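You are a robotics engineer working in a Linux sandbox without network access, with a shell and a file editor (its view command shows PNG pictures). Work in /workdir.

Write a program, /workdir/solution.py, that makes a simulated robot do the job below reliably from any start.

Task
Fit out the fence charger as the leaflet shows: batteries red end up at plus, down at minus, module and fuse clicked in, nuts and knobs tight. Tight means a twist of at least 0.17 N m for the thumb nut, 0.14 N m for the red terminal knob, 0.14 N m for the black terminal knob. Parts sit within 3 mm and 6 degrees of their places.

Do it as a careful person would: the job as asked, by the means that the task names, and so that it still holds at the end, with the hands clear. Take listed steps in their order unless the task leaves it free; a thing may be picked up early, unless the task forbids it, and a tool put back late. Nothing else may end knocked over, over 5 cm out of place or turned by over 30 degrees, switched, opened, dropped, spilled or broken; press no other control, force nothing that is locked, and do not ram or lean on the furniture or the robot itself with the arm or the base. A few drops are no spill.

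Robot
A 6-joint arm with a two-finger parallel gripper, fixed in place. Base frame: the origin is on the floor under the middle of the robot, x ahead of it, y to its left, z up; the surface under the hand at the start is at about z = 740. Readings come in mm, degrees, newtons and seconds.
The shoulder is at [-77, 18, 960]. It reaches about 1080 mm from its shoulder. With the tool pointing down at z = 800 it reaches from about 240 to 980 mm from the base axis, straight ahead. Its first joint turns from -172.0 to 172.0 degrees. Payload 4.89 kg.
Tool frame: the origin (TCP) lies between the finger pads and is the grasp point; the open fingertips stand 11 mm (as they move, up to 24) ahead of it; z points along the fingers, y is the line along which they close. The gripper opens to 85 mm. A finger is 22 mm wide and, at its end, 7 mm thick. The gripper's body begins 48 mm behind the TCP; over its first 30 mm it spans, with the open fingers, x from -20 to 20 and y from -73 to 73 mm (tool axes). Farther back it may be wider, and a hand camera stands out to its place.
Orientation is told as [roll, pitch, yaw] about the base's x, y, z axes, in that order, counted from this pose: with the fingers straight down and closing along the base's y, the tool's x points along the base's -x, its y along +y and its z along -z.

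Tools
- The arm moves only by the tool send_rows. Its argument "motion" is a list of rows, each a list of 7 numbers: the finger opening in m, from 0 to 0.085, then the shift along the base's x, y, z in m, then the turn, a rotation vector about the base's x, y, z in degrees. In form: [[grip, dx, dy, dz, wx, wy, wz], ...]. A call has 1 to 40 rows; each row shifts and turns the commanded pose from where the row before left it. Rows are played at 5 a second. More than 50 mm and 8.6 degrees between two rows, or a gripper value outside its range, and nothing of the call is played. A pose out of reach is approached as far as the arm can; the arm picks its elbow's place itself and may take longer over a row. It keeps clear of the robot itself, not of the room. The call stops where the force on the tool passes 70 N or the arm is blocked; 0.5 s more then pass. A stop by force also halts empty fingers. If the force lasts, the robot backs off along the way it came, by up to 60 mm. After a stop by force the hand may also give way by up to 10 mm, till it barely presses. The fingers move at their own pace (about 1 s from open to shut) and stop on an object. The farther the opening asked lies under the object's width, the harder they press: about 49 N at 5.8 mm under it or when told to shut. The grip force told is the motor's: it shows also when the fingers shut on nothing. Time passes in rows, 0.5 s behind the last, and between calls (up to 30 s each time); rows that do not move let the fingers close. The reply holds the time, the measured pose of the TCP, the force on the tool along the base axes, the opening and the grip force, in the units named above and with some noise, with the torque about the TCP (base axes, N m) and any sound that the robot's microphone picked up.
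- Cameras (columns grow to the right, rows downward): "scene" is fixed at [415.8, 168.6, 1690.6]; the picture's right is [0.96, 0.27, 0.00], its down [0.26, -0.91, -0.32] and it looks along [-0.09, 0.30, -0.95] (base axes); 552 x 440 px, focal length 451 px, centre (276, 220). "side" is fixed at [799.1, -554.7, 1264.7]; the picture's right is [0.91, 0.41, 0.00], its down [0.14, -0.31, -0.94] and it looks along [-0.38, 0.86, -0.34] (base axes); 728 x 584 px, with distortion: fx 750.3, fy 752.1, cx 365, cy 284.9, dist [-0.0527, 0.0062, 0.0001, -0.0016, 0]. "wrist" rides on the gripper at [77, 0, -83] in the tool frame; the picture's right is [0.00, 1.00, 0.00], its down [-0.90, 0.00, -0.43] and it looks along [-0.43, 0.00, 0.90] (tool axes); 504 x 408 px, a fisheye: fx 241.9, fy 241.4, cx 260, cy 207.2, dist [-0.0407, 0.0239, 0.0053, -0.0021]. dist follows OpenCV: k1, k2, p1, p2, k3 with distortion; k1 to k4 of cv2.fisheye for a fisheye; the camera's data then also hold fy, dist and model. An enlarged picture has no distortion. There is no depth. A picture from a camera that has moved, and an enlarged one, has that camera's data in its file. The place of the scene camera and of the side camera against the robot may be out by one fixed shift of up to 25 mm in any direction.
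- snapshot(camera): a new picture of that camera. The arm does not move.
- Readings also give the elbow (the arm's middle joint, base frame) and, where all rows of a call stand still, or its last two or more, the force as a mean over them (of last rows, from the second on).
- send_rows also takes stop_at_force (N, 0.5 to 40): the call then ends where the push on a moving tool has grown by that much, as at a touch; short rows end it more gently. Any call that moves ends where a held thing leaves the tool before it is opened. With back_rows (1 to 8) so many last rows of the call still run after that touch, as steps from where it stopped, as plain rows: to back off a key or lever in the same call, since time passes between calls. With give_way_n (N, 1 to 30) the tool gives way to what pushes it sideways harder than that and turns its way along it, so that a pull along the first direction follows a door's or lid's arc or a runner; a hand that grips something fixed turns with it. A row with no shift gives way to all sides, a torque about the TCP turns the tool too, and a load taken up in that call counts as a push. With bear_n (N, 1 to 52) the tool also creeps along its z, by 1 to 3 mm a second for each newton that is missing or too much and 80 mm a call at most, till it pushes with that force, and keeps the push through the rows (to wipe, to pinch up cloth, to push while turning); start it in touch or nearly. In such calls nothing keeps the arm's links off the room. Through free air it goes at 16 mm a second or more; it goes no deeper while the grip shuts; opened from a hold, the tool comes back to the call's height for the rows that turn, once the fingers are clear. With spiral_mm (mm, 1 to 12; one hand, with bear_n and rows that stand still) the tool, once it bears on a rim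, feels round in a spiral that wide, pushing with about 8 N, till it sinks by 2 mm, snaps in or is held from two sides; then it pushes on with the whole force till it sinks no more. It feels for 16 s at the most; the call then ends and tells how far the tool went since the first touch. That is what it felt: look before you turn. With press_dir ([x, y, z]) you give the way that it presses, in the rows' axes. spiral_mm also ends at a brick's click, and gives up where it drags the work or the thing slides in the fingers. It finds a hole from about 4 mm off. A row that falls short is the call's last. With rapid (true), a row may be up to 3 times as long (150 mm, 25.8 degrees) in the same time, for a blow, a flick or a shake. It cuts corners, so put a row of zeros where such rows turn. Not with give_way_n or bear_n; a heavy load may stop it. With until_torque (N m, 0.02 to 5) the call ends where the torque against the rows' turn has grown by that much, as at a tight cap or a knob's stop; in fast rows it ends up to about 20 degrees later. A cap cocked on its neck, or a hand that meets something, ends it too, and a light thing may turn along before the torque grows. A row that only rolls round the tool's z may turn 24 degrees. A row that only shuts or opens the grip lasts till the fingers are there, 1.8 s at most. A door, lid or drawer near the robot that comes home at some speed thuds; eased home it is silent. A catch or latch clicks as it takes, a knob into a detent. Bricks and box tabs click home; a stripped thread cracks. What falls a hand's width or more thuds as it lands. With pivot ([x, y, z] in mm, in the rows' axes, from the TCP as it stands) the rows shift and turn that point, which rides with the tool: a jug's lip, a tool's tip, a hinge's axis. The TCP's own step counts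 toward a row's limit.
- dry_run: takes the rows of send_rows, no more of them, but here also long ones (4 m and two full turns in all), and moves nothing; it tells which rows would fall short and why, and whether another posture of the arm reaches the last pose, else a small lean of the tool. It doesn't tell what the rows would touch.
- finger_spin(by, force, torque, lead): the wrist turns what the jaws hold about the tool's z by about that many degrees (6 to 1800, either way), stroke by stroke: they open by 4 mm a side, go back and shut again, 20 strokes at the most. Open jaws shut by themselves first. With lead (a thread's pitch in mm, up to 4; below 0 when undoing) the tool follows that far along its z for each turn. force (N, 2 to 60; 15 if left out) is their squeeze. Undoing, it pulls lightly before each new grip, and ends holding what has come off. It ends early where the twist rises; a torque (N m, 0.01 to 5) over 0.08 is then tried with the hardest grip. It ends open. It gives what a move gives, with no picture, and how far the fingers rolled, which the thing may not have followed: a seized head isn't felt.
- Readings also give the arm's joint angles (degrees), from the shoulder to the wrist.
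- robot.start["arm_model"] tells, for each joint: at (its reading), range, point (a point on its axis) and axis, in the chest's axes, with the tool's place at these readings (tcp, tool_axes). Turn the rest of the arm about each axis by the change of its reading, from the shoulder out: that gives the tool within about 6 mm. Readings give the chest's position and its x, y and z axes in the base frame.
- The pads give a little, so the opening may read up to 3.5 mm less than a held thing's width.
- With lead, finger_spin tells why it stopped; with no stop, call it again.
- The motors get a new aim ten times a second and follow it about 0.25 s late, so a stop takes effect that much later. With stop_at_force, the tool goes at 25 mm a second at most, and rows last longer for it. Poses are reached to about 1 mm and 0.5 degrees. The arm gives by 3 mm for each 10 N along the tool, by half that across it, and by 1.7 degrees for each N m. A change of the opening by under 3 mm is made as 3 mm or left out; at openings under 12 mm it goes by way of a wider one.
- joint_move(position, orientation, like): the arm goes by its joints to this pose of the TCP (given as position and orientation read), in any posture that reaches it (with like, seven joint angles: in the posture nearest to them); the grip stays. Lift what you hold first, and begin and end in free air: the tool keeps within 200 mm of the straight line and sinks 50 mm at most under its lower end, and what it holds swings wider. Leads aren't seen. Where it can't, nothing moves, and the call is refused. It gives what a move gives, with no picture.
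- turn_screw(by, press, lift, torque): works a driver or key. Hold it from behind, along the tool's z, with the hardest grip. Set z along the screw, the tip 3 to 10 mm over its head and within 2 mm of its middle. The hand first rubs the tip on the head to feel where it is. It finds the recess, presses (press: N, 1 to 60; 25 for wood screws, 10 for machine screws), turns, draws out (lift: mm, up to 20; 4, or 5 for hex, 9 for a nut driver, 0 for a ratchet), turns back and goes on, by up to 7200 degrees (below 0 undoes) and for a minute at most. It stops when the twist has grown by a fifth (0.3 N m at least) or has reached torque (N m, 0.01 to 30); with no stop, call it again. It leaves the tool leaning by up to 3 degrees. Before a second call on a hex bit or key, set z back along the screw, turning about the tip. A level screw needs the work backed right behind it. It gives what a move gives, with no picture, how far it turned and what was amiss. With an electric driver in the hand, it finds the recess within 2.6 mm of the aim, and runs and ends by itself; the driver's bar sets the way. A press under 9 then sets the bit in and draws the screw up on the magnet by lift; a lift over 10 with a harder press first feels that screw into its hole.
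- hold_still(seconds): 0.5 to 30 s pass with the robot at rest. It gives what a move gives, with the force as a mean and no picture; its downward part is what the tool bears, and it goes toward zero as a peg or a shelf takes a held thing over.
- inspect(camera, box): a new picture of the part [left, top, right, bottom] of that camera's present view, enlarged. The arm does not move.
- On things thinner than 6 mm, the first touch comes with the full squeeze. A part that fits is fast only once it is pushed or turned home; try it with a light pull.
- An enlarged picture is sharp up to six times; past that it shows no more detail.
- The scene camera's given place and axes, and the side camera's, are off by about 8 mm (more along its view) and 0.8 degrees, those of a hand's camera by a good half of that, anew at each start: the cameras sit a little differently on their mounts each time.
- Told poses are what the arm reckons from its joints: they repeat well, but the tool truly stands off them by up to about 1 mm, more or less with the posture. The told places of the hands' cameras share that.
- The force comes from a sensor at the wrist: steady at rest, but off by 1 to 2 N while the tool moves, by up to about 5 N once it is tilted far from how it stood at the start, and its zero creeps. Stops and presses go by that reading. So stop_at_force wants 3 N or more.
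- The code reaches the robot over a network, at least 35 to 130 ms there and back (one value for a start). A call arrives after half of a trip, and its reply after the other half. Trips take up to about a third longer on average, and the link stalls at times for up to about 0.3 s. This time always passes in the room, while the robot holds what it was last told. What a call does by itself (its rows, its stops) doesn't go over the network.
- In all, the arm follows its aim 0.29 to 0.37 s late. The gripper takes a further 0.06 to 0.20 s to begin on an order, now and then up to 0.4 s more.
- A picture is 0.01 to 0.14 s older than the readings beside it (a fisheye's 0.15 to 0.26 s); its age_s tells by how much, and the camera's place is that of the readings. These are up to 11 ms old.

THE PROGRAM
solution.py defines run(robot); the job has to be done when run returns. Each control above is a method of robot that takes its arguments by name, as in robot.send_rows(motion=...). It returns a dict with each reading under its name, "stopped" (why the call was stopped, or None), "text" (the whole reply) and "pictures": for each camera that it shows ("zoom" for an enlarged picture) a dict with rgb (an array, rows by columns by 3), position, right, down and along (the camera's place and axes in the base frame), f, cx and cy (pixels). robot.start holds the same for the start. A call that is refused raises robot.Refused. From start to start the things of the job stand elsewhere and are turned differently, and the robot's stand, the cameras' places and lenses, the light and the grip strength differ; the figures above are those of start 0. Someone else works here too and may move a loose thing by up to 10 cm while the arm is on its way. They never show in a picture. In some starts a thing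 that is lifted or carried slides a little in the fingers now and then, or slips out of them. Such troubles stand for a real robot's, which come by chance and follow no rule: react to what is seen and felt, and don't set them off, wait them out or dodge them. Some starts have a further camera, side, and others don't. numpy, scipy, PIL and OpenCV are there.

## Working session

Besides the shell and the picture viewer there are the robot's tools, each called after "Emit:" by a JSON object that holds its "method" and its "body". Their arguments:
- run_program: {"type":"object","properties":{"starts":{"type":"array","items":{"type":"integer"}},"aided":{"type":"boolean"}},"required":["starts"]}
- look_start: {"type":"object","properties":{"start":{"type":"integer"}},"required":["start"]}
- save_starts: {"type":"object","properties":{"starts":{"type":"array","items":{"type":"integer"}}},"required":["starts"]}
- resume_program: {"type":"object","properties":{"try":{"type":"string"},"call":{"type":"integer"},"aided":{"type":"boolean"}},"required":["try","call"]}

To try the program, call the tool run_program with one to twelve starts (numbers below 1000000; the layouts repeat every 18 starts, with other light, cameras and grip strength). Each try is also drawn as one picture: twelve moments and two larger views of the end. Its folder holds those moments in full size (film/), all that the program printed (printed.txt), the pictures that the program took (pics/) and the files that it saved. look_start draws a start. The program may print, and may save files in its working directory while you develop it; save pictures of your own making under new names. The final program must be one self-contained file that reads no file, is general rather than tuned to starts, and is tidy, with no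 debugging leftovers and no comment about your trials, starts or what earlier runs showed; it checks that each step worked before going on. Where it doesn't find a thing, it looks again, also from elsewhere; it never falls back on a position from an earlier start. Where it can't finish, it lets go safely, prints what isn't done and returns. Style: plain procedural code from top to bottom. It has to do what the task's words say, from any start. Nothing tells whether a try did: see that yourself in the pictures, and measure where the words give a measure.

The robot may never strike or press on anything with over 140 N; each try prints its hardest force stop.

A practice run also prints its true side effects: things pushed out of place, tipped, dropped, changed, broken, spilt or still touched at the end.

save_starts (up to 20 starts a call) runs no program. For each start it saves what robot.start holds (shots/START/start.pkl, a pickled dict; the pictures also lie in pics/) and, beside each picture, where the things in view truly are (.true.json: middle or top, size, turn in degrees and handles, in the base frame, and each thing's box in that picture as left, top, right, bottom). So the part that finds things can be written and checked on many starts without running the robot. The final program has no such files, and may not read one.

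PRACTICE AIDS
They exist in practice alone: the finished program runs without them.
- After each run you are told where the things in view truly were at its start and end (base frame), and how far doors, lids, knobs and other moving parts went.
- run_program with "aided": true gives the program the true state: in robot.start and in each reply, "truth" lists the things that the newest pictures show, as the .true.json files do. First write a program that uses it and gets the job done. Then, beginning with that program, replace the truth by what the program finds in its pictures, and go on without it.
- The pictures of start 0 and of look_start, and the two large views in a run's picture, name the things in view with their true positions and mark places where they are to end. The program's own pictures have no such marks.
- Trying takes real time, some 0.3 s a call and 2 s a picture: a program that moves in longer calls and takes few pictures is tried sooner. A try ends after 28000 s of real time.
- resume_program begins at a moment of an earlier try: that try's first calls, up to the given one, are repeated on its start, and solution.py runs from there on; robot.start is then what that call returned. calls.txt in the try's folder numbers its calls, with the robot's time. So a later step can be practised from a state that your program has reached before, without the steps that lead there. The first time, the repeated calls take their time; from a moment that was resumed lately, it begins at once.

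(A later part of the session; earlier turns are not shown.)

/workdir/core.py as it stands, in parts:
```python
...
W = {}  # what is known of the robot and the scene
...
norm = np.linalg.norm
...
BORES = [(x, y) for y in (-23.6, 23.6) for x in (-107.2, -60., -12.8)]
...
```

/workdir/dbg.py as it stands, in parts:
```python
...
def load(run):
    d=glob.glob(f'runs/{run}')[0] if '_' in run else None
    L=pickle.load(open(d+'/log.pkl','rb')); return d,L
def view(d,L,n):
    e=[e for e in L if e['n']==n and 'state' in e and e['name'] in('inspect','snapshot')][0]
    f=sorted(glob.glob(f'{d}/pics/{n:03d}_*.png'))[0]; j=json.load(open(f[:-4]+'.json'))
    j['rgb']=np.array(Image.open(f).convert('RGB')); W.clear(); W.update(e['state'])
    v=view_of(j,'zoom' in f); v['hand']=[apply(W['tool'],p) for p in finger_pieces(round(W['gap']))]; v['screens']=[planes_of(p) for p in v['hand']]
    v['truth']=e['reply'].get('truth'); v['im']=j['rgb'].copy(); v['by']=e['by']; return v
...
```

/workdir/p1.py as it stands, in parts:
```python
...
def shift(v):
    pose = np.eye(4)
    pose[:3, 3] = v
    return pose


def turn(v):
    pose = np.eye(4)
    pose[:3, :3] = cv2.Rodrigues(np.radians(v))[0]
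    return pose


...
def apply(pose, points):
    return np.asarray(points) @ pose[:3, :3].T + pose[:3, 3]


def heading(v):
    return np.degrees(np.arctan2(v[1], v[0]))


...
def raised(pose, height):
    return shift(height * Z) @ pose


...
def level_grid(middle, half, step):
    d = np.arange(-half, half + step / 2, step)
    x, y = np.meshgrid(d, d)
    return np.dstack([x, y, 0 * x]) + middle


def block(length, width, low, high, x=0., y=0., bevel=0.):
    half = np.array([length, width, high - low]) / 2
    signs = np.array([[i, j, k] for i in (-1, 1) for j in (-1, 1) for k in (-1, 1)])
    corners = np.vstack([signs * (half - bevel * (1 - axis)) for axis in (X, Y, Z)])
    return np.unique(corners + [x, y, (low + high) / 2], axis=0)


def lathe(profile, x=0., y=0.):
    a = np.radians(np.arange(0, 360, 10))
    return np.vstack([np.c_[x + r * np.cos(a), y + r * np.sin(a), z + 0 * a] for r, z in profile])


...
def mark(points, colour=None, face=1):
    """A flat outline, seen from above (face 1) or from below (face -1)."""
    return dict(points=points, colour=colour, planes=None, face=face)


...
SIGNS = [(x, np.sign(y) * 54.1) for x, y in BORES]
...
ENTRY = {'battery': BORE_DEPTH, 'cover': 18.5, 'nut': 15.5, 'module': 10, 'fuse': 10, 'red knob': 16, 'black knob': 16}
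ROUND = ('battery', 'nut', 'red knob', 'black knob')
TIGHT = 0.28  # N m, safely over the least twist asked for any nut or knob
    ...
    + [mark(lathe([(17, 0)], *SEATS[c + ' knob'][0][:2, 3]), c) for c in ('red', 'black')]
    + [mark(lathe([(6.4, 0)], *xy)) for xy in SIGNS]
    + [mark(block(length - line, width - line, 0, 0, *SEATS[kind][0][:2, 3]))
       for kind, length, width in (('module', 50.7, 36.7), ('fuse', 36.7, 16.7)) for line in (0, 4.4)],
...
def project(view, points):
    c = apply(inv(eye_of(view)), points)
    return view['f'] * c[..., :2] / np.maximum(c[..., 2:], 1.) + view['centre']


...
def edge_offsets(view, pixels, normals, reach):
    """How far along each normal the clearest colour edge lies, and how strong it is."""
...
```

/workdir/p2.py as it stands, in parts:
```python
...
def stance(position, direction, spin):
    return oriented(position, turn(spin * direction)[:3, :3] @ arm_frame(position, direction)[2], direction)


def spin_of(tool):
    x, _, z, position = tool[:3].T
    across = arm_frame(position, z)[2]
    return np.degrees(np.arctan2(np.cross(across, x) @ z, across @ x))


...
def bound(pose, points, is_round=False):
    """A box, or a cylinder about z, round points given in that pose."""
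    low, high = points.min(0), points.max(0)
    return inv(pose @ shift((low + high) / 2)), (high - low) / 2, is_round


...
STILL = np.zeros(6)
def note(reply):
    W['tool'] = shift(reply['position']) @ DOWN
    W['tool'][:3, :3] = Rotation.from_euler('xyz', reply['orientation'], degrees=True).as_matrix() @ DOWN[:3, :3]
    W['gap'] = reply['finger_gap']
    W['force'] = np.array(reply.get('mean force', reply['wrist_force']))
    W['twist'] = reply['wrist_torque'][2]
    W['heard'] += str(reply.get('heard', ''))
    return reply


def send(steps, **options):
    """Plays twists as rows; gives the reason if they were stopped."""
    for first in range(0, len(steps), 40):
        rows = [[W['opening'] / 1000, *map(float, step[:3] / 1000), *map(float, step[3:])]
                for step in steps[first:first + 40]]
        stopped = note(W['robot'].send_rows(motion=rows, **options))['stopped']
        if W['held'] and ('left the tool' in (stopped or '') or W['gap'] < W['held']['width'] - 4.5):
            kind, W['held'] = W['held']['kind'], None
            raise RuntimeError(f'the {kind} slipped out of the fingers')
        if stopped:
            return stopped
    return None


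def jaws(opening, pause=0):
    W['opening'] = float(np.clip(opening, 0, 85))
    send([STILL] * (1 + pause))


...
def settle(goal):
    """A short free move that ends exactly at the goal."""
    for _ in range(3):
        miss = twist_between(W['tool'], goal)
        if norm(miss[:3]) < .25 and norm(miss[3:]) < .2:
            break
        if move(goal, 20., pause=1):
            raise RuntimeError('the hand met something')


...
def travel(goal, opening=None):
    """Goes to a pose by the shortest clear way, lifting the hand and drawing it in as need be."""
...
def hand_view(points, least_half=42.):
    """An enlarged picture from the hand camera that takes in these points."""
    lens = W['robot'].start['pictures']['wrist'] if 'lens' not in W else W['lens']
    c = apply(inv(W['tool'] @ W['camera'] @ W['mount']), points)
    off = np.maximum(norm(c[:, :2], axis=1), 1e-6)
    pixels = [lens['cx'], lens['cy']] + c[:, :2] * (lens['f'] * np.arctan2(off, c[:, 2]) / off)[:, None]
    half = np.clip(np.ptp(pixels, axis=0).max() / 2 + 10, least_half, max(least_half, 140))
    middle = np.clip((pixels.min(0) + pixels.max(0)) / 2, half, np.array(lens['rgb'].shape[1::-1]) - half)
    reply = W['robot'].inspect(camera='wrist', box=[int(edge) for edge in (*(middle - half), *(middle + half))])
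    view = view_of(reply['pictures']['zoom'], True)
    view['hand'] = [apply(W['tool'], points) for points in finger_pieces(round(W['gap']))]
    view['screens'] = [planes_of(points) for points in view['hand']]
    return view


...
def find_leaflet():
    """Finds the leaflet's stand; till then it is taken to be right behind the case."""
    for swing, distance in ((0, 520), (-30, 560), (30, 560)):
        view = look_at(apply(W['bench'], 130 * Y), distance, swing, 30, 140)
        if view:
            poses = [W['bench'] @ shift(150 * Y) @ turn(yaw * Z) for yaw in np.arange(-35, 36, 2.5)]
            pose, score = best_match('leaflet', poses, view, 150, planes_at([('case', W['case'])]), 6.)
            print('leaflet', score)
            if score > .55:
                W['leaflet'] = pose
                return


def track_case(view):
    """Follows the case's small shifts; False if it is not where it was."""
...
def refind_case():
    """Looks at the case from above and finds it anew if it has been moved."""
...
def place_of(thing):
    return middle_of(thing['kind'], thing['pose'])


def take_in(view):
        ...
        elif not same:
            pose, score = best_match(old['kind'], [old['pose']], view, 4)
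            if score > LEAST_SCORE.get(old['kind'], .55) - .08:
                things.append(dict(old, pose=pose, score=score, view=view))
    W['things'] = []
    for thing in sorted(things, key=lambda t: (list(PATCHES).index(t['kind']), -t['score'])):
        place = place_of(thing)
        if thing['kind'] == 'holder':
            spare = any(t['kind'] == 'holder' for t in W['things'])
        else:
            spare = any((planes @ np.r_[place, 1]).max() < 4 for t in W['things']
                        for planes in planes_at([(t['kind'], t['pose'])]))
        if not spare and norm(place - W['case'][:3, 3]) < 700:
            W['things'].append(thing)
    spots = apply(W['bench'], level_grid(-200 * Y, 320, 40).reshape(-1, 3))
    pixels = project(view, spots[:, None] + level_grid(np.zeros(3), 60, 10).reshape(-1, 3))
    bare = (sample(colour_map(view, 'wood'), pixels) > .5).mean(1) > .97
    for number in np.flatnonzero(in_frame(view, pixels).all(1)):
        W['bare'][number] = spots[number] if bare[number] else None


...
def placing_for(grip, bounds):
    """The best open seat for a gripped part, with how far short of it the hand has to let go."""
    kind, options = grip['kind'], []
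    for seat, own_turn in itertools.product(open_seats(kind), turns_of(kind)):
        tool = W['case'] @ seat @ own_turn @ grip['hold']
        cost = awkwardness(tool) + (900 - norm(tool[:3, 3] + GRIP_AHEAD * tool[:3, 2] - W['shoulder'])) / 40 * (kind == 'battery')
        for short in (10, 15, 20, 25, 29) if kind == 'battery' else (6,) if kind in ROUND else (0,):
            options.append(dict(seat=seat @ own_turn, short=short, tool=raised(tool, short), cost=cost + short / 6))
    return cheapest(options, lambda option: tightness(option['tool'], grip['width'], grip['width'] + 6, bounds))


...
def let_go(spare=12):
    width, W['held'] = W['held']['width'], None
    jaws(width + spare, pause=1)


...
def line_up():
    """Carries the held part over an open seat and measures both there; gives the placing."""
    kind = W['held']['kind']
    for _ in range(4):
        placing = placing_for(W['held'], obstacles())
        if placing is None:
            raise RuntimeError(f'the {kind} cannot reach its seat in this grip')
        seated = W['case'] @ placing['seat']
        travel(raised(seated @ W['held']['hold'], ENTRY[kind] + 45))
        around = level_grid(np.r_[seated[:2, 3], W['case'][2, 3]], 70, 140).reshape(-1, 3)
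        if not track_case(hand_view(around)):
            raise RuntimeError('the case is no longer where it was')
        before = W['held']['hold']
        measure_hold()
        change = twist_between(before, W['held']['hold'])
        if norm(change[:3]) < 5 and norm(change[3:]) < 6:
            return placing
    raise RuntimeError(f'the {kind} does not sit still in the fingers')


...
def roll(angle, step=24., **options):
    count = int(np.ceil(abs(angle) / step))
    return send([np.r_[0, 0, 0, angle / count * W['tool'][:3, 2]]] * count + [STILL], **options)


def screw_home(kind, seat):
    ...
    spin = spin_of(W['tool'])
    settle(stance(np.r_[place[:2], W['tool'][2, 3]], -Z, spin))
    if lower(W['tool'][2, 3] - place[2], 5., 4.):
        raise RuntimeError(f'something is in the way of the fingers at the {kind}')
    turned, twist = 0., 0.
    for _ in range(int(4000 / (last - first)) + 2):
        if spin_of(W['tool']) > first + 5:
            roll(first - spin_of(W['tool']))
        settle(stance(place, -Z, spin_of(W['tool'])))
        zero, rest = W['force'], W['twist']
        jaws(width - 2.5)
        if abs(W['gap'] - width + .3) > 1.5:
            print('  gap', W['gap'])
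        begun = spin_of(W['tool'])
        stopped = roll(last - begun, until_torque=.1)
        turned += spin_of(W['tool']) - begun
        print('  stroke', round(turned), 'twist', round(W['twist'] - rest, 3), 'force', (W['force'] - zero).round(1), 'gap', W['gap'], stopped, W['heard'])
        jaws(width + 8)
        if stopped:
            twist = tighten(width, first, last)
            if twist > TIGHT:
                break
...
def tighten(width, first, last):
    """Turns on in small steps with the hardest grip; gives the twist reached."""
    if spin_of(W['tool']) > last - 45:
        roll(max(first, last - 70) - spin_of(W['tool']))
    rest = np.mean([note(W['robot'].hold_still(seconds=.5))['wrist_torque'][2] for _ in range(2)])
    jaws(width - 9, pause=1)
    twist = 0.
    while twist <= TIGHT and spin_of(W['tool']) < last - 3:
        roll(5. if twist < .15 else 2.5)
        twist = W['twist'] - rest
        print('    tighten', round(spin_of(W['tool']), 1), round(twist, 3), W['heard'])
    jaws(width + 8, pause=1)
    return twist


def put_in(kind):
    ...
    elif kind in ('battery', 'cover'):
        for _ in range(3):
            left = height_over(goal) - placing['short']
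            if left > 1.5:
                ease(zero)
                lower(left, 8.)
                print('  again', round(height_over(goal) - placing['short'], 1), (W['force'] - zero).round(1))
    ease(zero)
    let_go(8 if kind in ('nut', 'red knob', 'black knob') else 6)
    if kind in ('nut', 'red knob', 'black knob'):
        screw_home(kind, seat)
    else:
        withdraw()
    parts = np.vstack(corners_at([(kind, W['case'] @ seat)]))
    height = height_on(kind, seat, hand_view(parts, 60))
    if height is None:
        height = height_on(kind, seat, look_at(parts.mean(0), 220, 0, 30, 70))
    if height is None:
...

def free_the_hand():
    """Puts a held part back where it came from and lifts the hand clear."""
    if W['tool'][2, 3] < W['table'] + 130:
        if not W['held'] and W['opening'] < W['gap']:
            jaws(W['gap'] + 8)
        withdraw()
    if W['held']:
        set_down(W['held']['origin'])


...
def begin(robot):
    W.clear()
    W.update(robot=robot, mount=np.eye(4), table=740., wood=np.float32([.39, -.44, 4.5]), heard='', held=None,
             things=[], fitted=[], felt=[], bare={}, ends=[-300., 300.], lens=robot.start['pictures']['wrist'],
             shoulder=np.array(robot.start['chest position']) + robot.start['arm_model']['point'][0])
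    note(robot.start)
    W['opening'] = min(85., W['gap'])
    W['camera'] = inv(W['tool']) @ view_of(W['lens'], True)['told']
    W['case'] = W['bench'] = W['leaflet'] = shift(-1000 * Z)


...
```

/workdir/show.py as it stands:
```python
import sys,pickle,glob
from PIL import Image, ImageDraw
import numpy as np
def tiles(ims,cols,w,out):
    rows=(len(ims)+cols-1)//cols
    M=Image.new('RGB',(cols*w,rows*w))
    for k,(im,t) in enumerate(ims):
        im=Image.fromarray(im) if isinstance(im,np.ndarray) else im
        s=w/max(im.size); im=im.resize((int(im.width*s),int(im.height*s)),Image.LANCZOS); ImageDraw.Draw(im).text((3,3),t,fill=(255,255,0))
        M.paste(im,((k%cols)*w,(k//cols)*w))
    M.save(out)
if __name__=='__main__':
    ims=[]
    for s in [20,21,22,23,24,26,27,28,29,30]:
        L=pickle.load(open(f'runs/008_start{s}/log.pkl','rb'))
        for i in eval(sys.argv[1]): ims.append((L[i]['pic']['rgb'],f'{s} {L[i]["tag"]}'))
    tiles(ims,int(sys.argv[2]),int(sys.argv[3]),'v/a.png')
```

View /workdir/v/a.png

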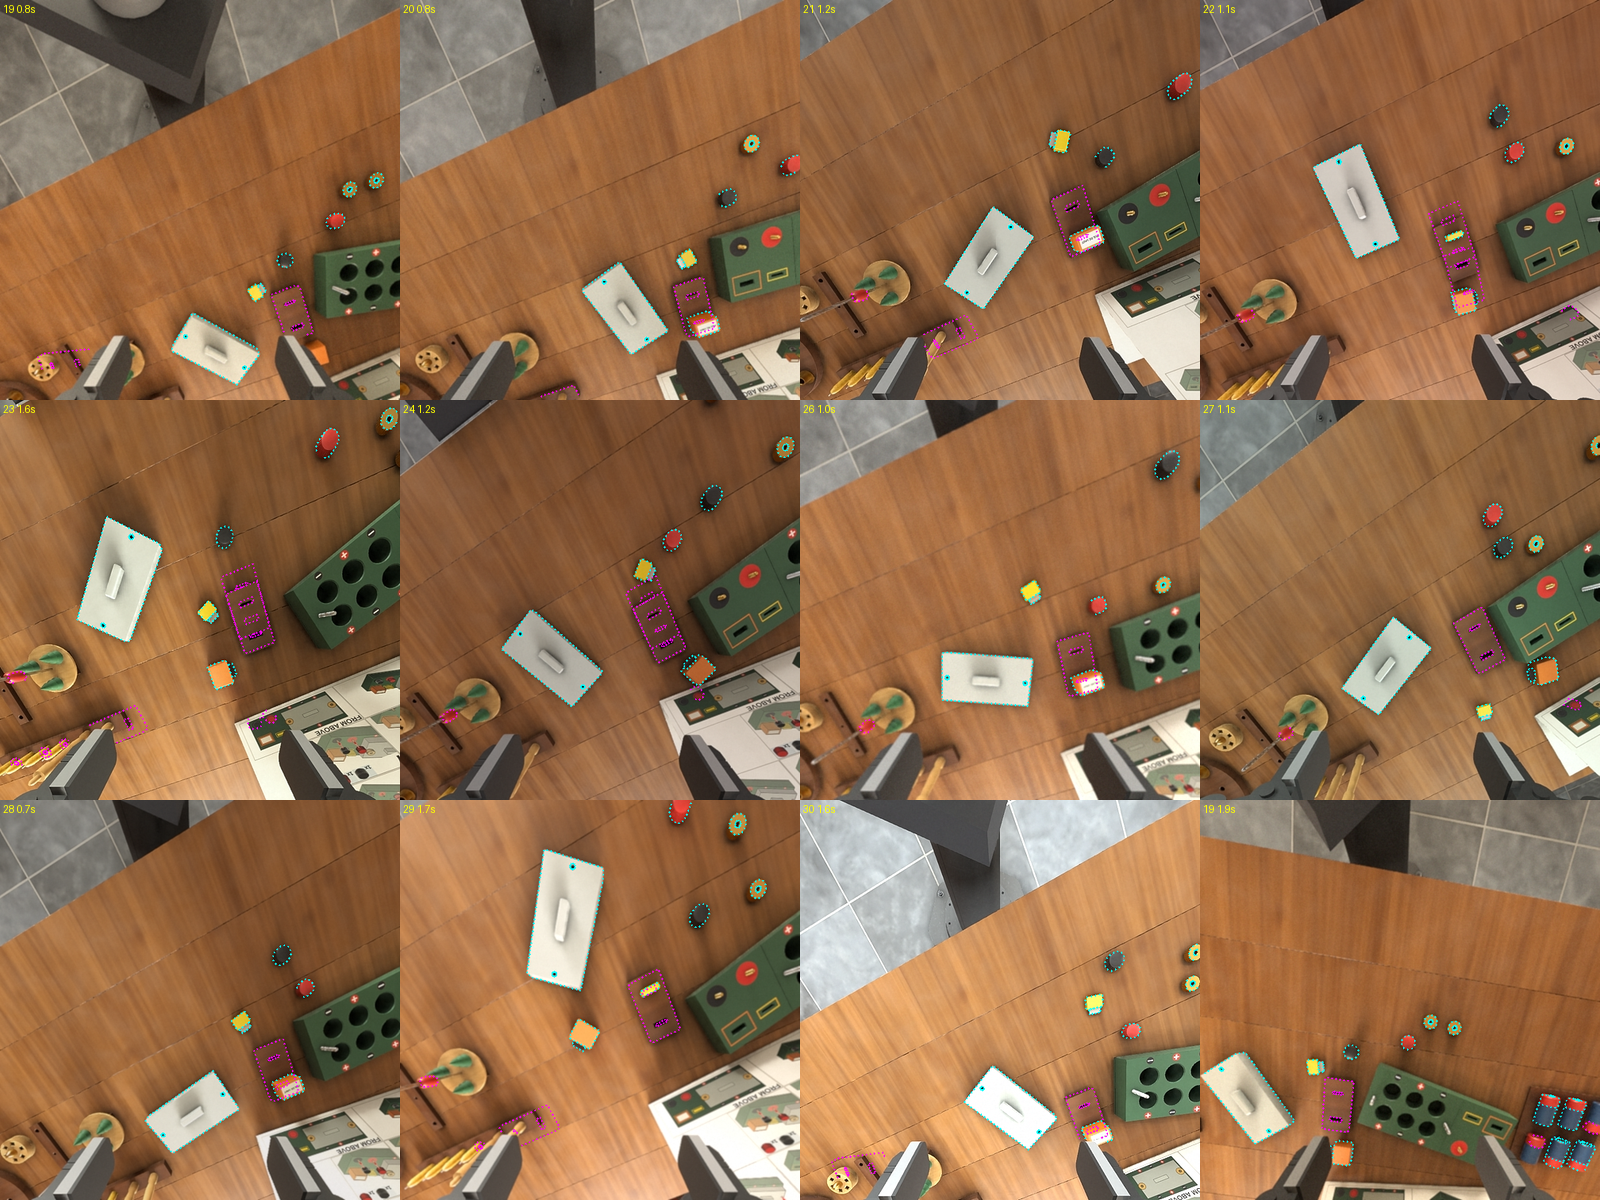

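```bash
cd /workdir && ls runs/009_start0/pics/*.png | wc -l; ls runs/009_start0/pics/*.png | xargs -n1 basename | tr '\n' ' ' | tail -c 700; du -sh runs/009_start0; df -h /workdir | tail -1
```

```text
84
8_zoom.png 142_zoom.png 143_zoom.png 151_zoom.png 153_zoom.png 155_zoom.png 169_zoom.png 170_zoom.png 177_zoom.png 180_zoom.png 182_zoom.png 184_zoom.png 197_zoom.png 198_zoom.png 207_zoom.png 209_zoom.png 212_zoom.png 214_zoom.png 227_zoom.png 228_zoom.png 238_zoom.png 240_zoom.png 242_zoom.png 255_zoom.png 256_zoom.png 497_zoom.png 499_zoom.png 502_zoom.png 514_zoom.png 515_zoom.png 694_zoom.png 696_zoom.png 698_zoom.png 710_zoom.png 711_zoom.png 732_zoom.png 734_zoom.png 736_zoom.png 748_zoom.png 749_zoom.png 767_zoom.png 769_zoom.png 771_zoom.png 783_zoom.png 784_zoom.png 855_zoom.png 857_zoom.png 859_zoom.png 862_zoom.png 864_zoom.png 866_zoom.png 879_zoom.png 880_zoom.png 959_zoom.png 35M	runs/009_start0
/dev/vda        252G  2.0G   80G   3% /
```

```bash
cd /workdir && python - <<'E'
s=open('dbg.py').read()
s=s.replace("f=sorted(glob.glob(f'{d}/pics/{n:03d}_*.png'))[0];","k=[x['n'] for x in L if x['name']=='inspect'].index(n); f=sorted(glob.glob(f'{d}/pics/*_zoom.png'),key=lambda f:int(f.split('/')[-1].split('_')[0]))[k];")
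open('dbg.py','w').write(s)
E
wc -l runs/009_start0/calls.txt; sed -n 1,8p runs/009_start0/calls.txt; python dbg.py 400 009_start0:13,15,43,116,466,804,694,681 009_start1:13,15,167,191
```

```text
898 runs/009_start0/calls.txt
1 0.1 s snapshot
2 3.2 s send_rows
3 3.5 s inspect
4 6.0 s send_rows
5 6.1 s inspect
6 9.8 s send_rows
7 9.9 s inspect
8 16.0 s send_rows
```

View /workdir/v/a.png

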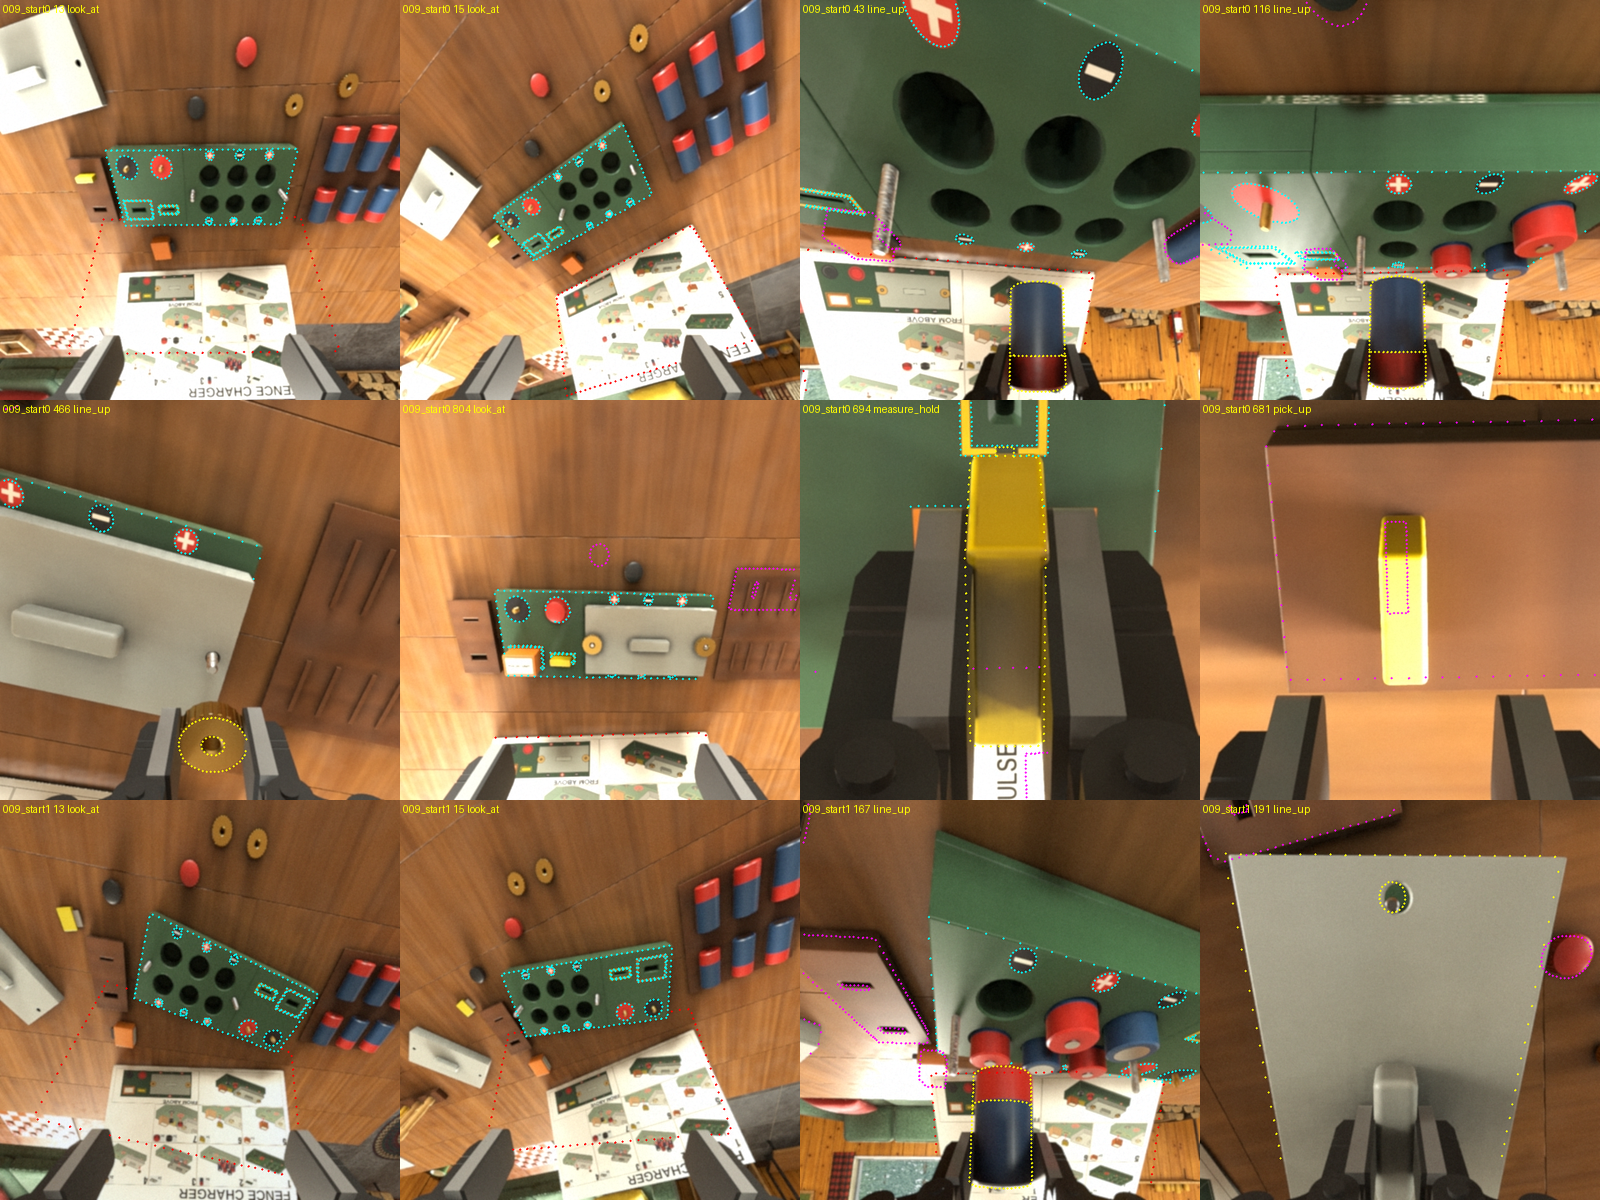

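```bash
cd /workdir && cat > t13.py <<'E'
from dbg import *
for r in ('009_start0','009_start1'):
    d,L=load(r); s=[e for e in L if e['name']=='fit'][0]['state']
    print(apply(s['leaflet'],96.5*Y),heading(s['leaflet'][:3,0]),s['ends'])
    for n in (5,7,9,11):
        v=view(d,L,n); W['mount']=s['mount']; out=[]
        for xy in BORES:
            ring=lathe([(17.5,0)],*xy); P=apply(s['case'],ring); u=project(v,P); c=project(v,apply(s['case'],[*xy,0])); nn=(u-c)/norm(u-c,axis=1)[:,None]
            o,st=edge_offsets(v,u,nn,4); out.append(17.5+np.median(o/norm(u-c,axis=1)*17.5))
        print(np.array(out),np.median(st))
E
python t13.py
```

```text
[610.09 715.14 739.84] -43.66886188524226 [np.float64(-344.37257382047346), 300.0]
[16.61 16.7  16.76 16.8  16.66 16.45] 60.57679
[16.76 16.59 16.85 16.67 16.69 16.69] 65.08557
[16.83 16.96 16.77 16.77 16.56 16.68] 65.80164
[16.81 16.71 16.61 16.45 16.64 16.6 ] 67.61012
[489.22 814.05 741.04] -38.58459123566174 [np.float64(-336.20189558416405), np.float64(379.99796049122835)]
[16.23 16.5  16.48 16.32 16.47 16.51] 43.00645
[16.58 16.53 16.6  16.43 16.44 16.62] 52.142937
[16.18 16.65 16.7  16.19 16.37 16.57] 53.2454
[17.17 16.67 16.71 16.69 16.79 16.69] 54.743717
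```

```bash
cd /workdir && cat > ed.py <<'E'
def edit(path,*pairs):
    s=open(path).read()
    for a,b in zip(pairs[::2],pairs[1::2]):
        assert s.count(a)==1,(s.count(a),a)
        s=s.replace(a,b)
    open(path,'w').write(s)
    open('/workdir/core.py','w').write(open('/workdir/p1.py').read()+open('/workdir/p2.py').read())
def between(path,a,b,new):
    s=open(path).read(); assert s.count(a)==1,(s.count(a),a); i=s.index(a); j=s.index(b,i+1)
    open(path,'w').write(s[:i]+new+s[j:]); edit(path)
E
python - <<'E'
from ed import *
edit('p1.py',"    + [mark(lathe([(6.4, 0)], *xy)) for xy in SIGNS]\n","    + [mark(lathe([(6.4, 0)], *xy)) for xy in SIGNS] + [mark(lathe([(16.7, 0)], *xy)) for xy in BORES]\n",
"ROUND = ('battery', 'nut', 'red knob', 'black knob')","THREADED = ('nut', 'red knob', 'black knob')\nROUND = ('battery', *THREADED)")
edit('p2.py',
"if norm(miss[:3]) < .25 and norm(miss[3:]) < .2:","if norm(miss[:3]) < .6 and norm(miss[3:]) < .3:",
"    W['gap'] = reply['finger_gap']\n","    W['gap'], W['squeeze'] = reply['finger_gap'], reply['grip_force']\n",
"""    send([STILL] * (1 + pause))
""","""    for _ in range(3):
        send([STILL] * (1 + pause))
        if abs(W['gap'] - W['opening']) < 2 or (W['gap'] > W['opening'] and W['squeeze'] > 10):
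            break
""",
"if score > .55:\n                W['leaflet'] = pose","if score > .45:\n                W['leaflet'] = pose",
"""            spare = any(t['kind'] == 'holder' for t in W['things'])
""","""            spare = any(t['kind'] == 'holder' for t in W['things']) or any(norm(place - spot) < 90 for spot in W['tray'])
""",
"""    spots = apply(W['bench'], level_grid(-200""","""    for thing in W['things']:
        if thing['kind'] == 'battery' and not W['fitted'] and all(norm(place_of(thing) - spot) > 40 for spot in W['tray']):
            W['tray'].append(place_of(thing))
            cell = shift(apply(thing['pose'], 30 * Z) * [1, 1, 0]) @ turn(heading(thing['pose'][:3, 0]) * Z)
            W['felt'].append(bound(raised(cell, W['table']), block(76, 96, 0, 6)))
    spots = apply(W['bench'], level_grid(-200""",
"felt=[], bare={},","felt=[], tray=[], bare={},",
"""        travel(raised(seated @ W['held']['hold'], ENTRY[kind] + 45))
        around = level_grid(np.r_[seated[:2, 3], W['case'][2, 3]], 70, 140).reshape(-1, 3)
        if not track_case(hand_view(around)):
            raise RuntimeError('the case is no longer where it was')
""","""        above = raised(seated @ W['held']['hold'], ENTRY[kind] + 45)
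        aside = -125 * W['bench'][:3, 1] * (kind == 'cover')  # the cover would hide the case
        travel(shift(aside) @ above)
        around = level_grid(np.r_[seated[:2, 3], W['case'][2, 3]], 70, 140).reshape(-1, 3)
        if not track_case(hand_view(around)):
            raise RuntimeError('the case is no longer where it was')
        if aside.any():
            travel(above)
""",
"let_go(8 if kind in ('nut', 'red knob', 'black knob') else 6)\n    if kind in ('nut', 'red knob', 'black knob'):","let_go(8 if kind in THREADED else 6)\n    if kind in THREADED:",
"else (6,) if kind in ROUND else (0,)","else (6,) if kind in THREADED else (0,)",
"""        settle(stance(place, -Z, spin_of(W['tool'])))
        zero, rest = W['force'], W['twist']
        jaws(width - 2.5)
        if abs(W['gap'] - width + .3) > 1.5:
            print('  gap', W['gap'])
""","""        if norm(W['tool'][:3, 3] - place) > 1.3:
            settle(stance(place, -Z, spin_of(W['tool'])))
        zero, rest = W['force'], W['twist']
        jaws(width - 5)
        if W['squeeze'] < 10:
            break
""",
"""        if stopped:
            twist = tighten""","""        if 'torque' in (stopped or ''):
            twist = tighten""",
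"""    while twist <= TIGHT and spin_of(W['tool']) < last - 3:
        roll(5. if twist < .15 else 2.5)
        twist = W['twist'] - rest
        print('    tighten', round(spin_of(W['tool']), 1), round(twist, 3), W['heard'])
""","""    slack = 0
    while twist <= TIGHT and slack < 6 and spin_of(W['tool']) < last - 3:
        roll(5. if twist < .15 else 2.5)
        twist = W['twist'] - rest
        slack = slack + 1 if twist < .06 else 0
        print('    tighten', round(spin_of(W['tool']), 1), round(twist, 3), W['gap'], W['heard'])
""",
"""    if spin_of(W['tool']) > last - 45:
        roll(max(first, last - 70) - spin_of(W['tool']))""","""    if spin_of(W['tool']) > last - 70:
        roll(max(first, last - 90) - spin_of(W['tool']))""",
"    lens = W['robot'].start['pictures']['wrist'] if 'lens' not in W else W['lens']\n","    lens = W['lens']\n",
"""    free_the_hand()
    print('not done""","""    free_the_hand()
    refind_case()
    print('not done""")
E
python -c "import core"
```

```text
(no output)
```

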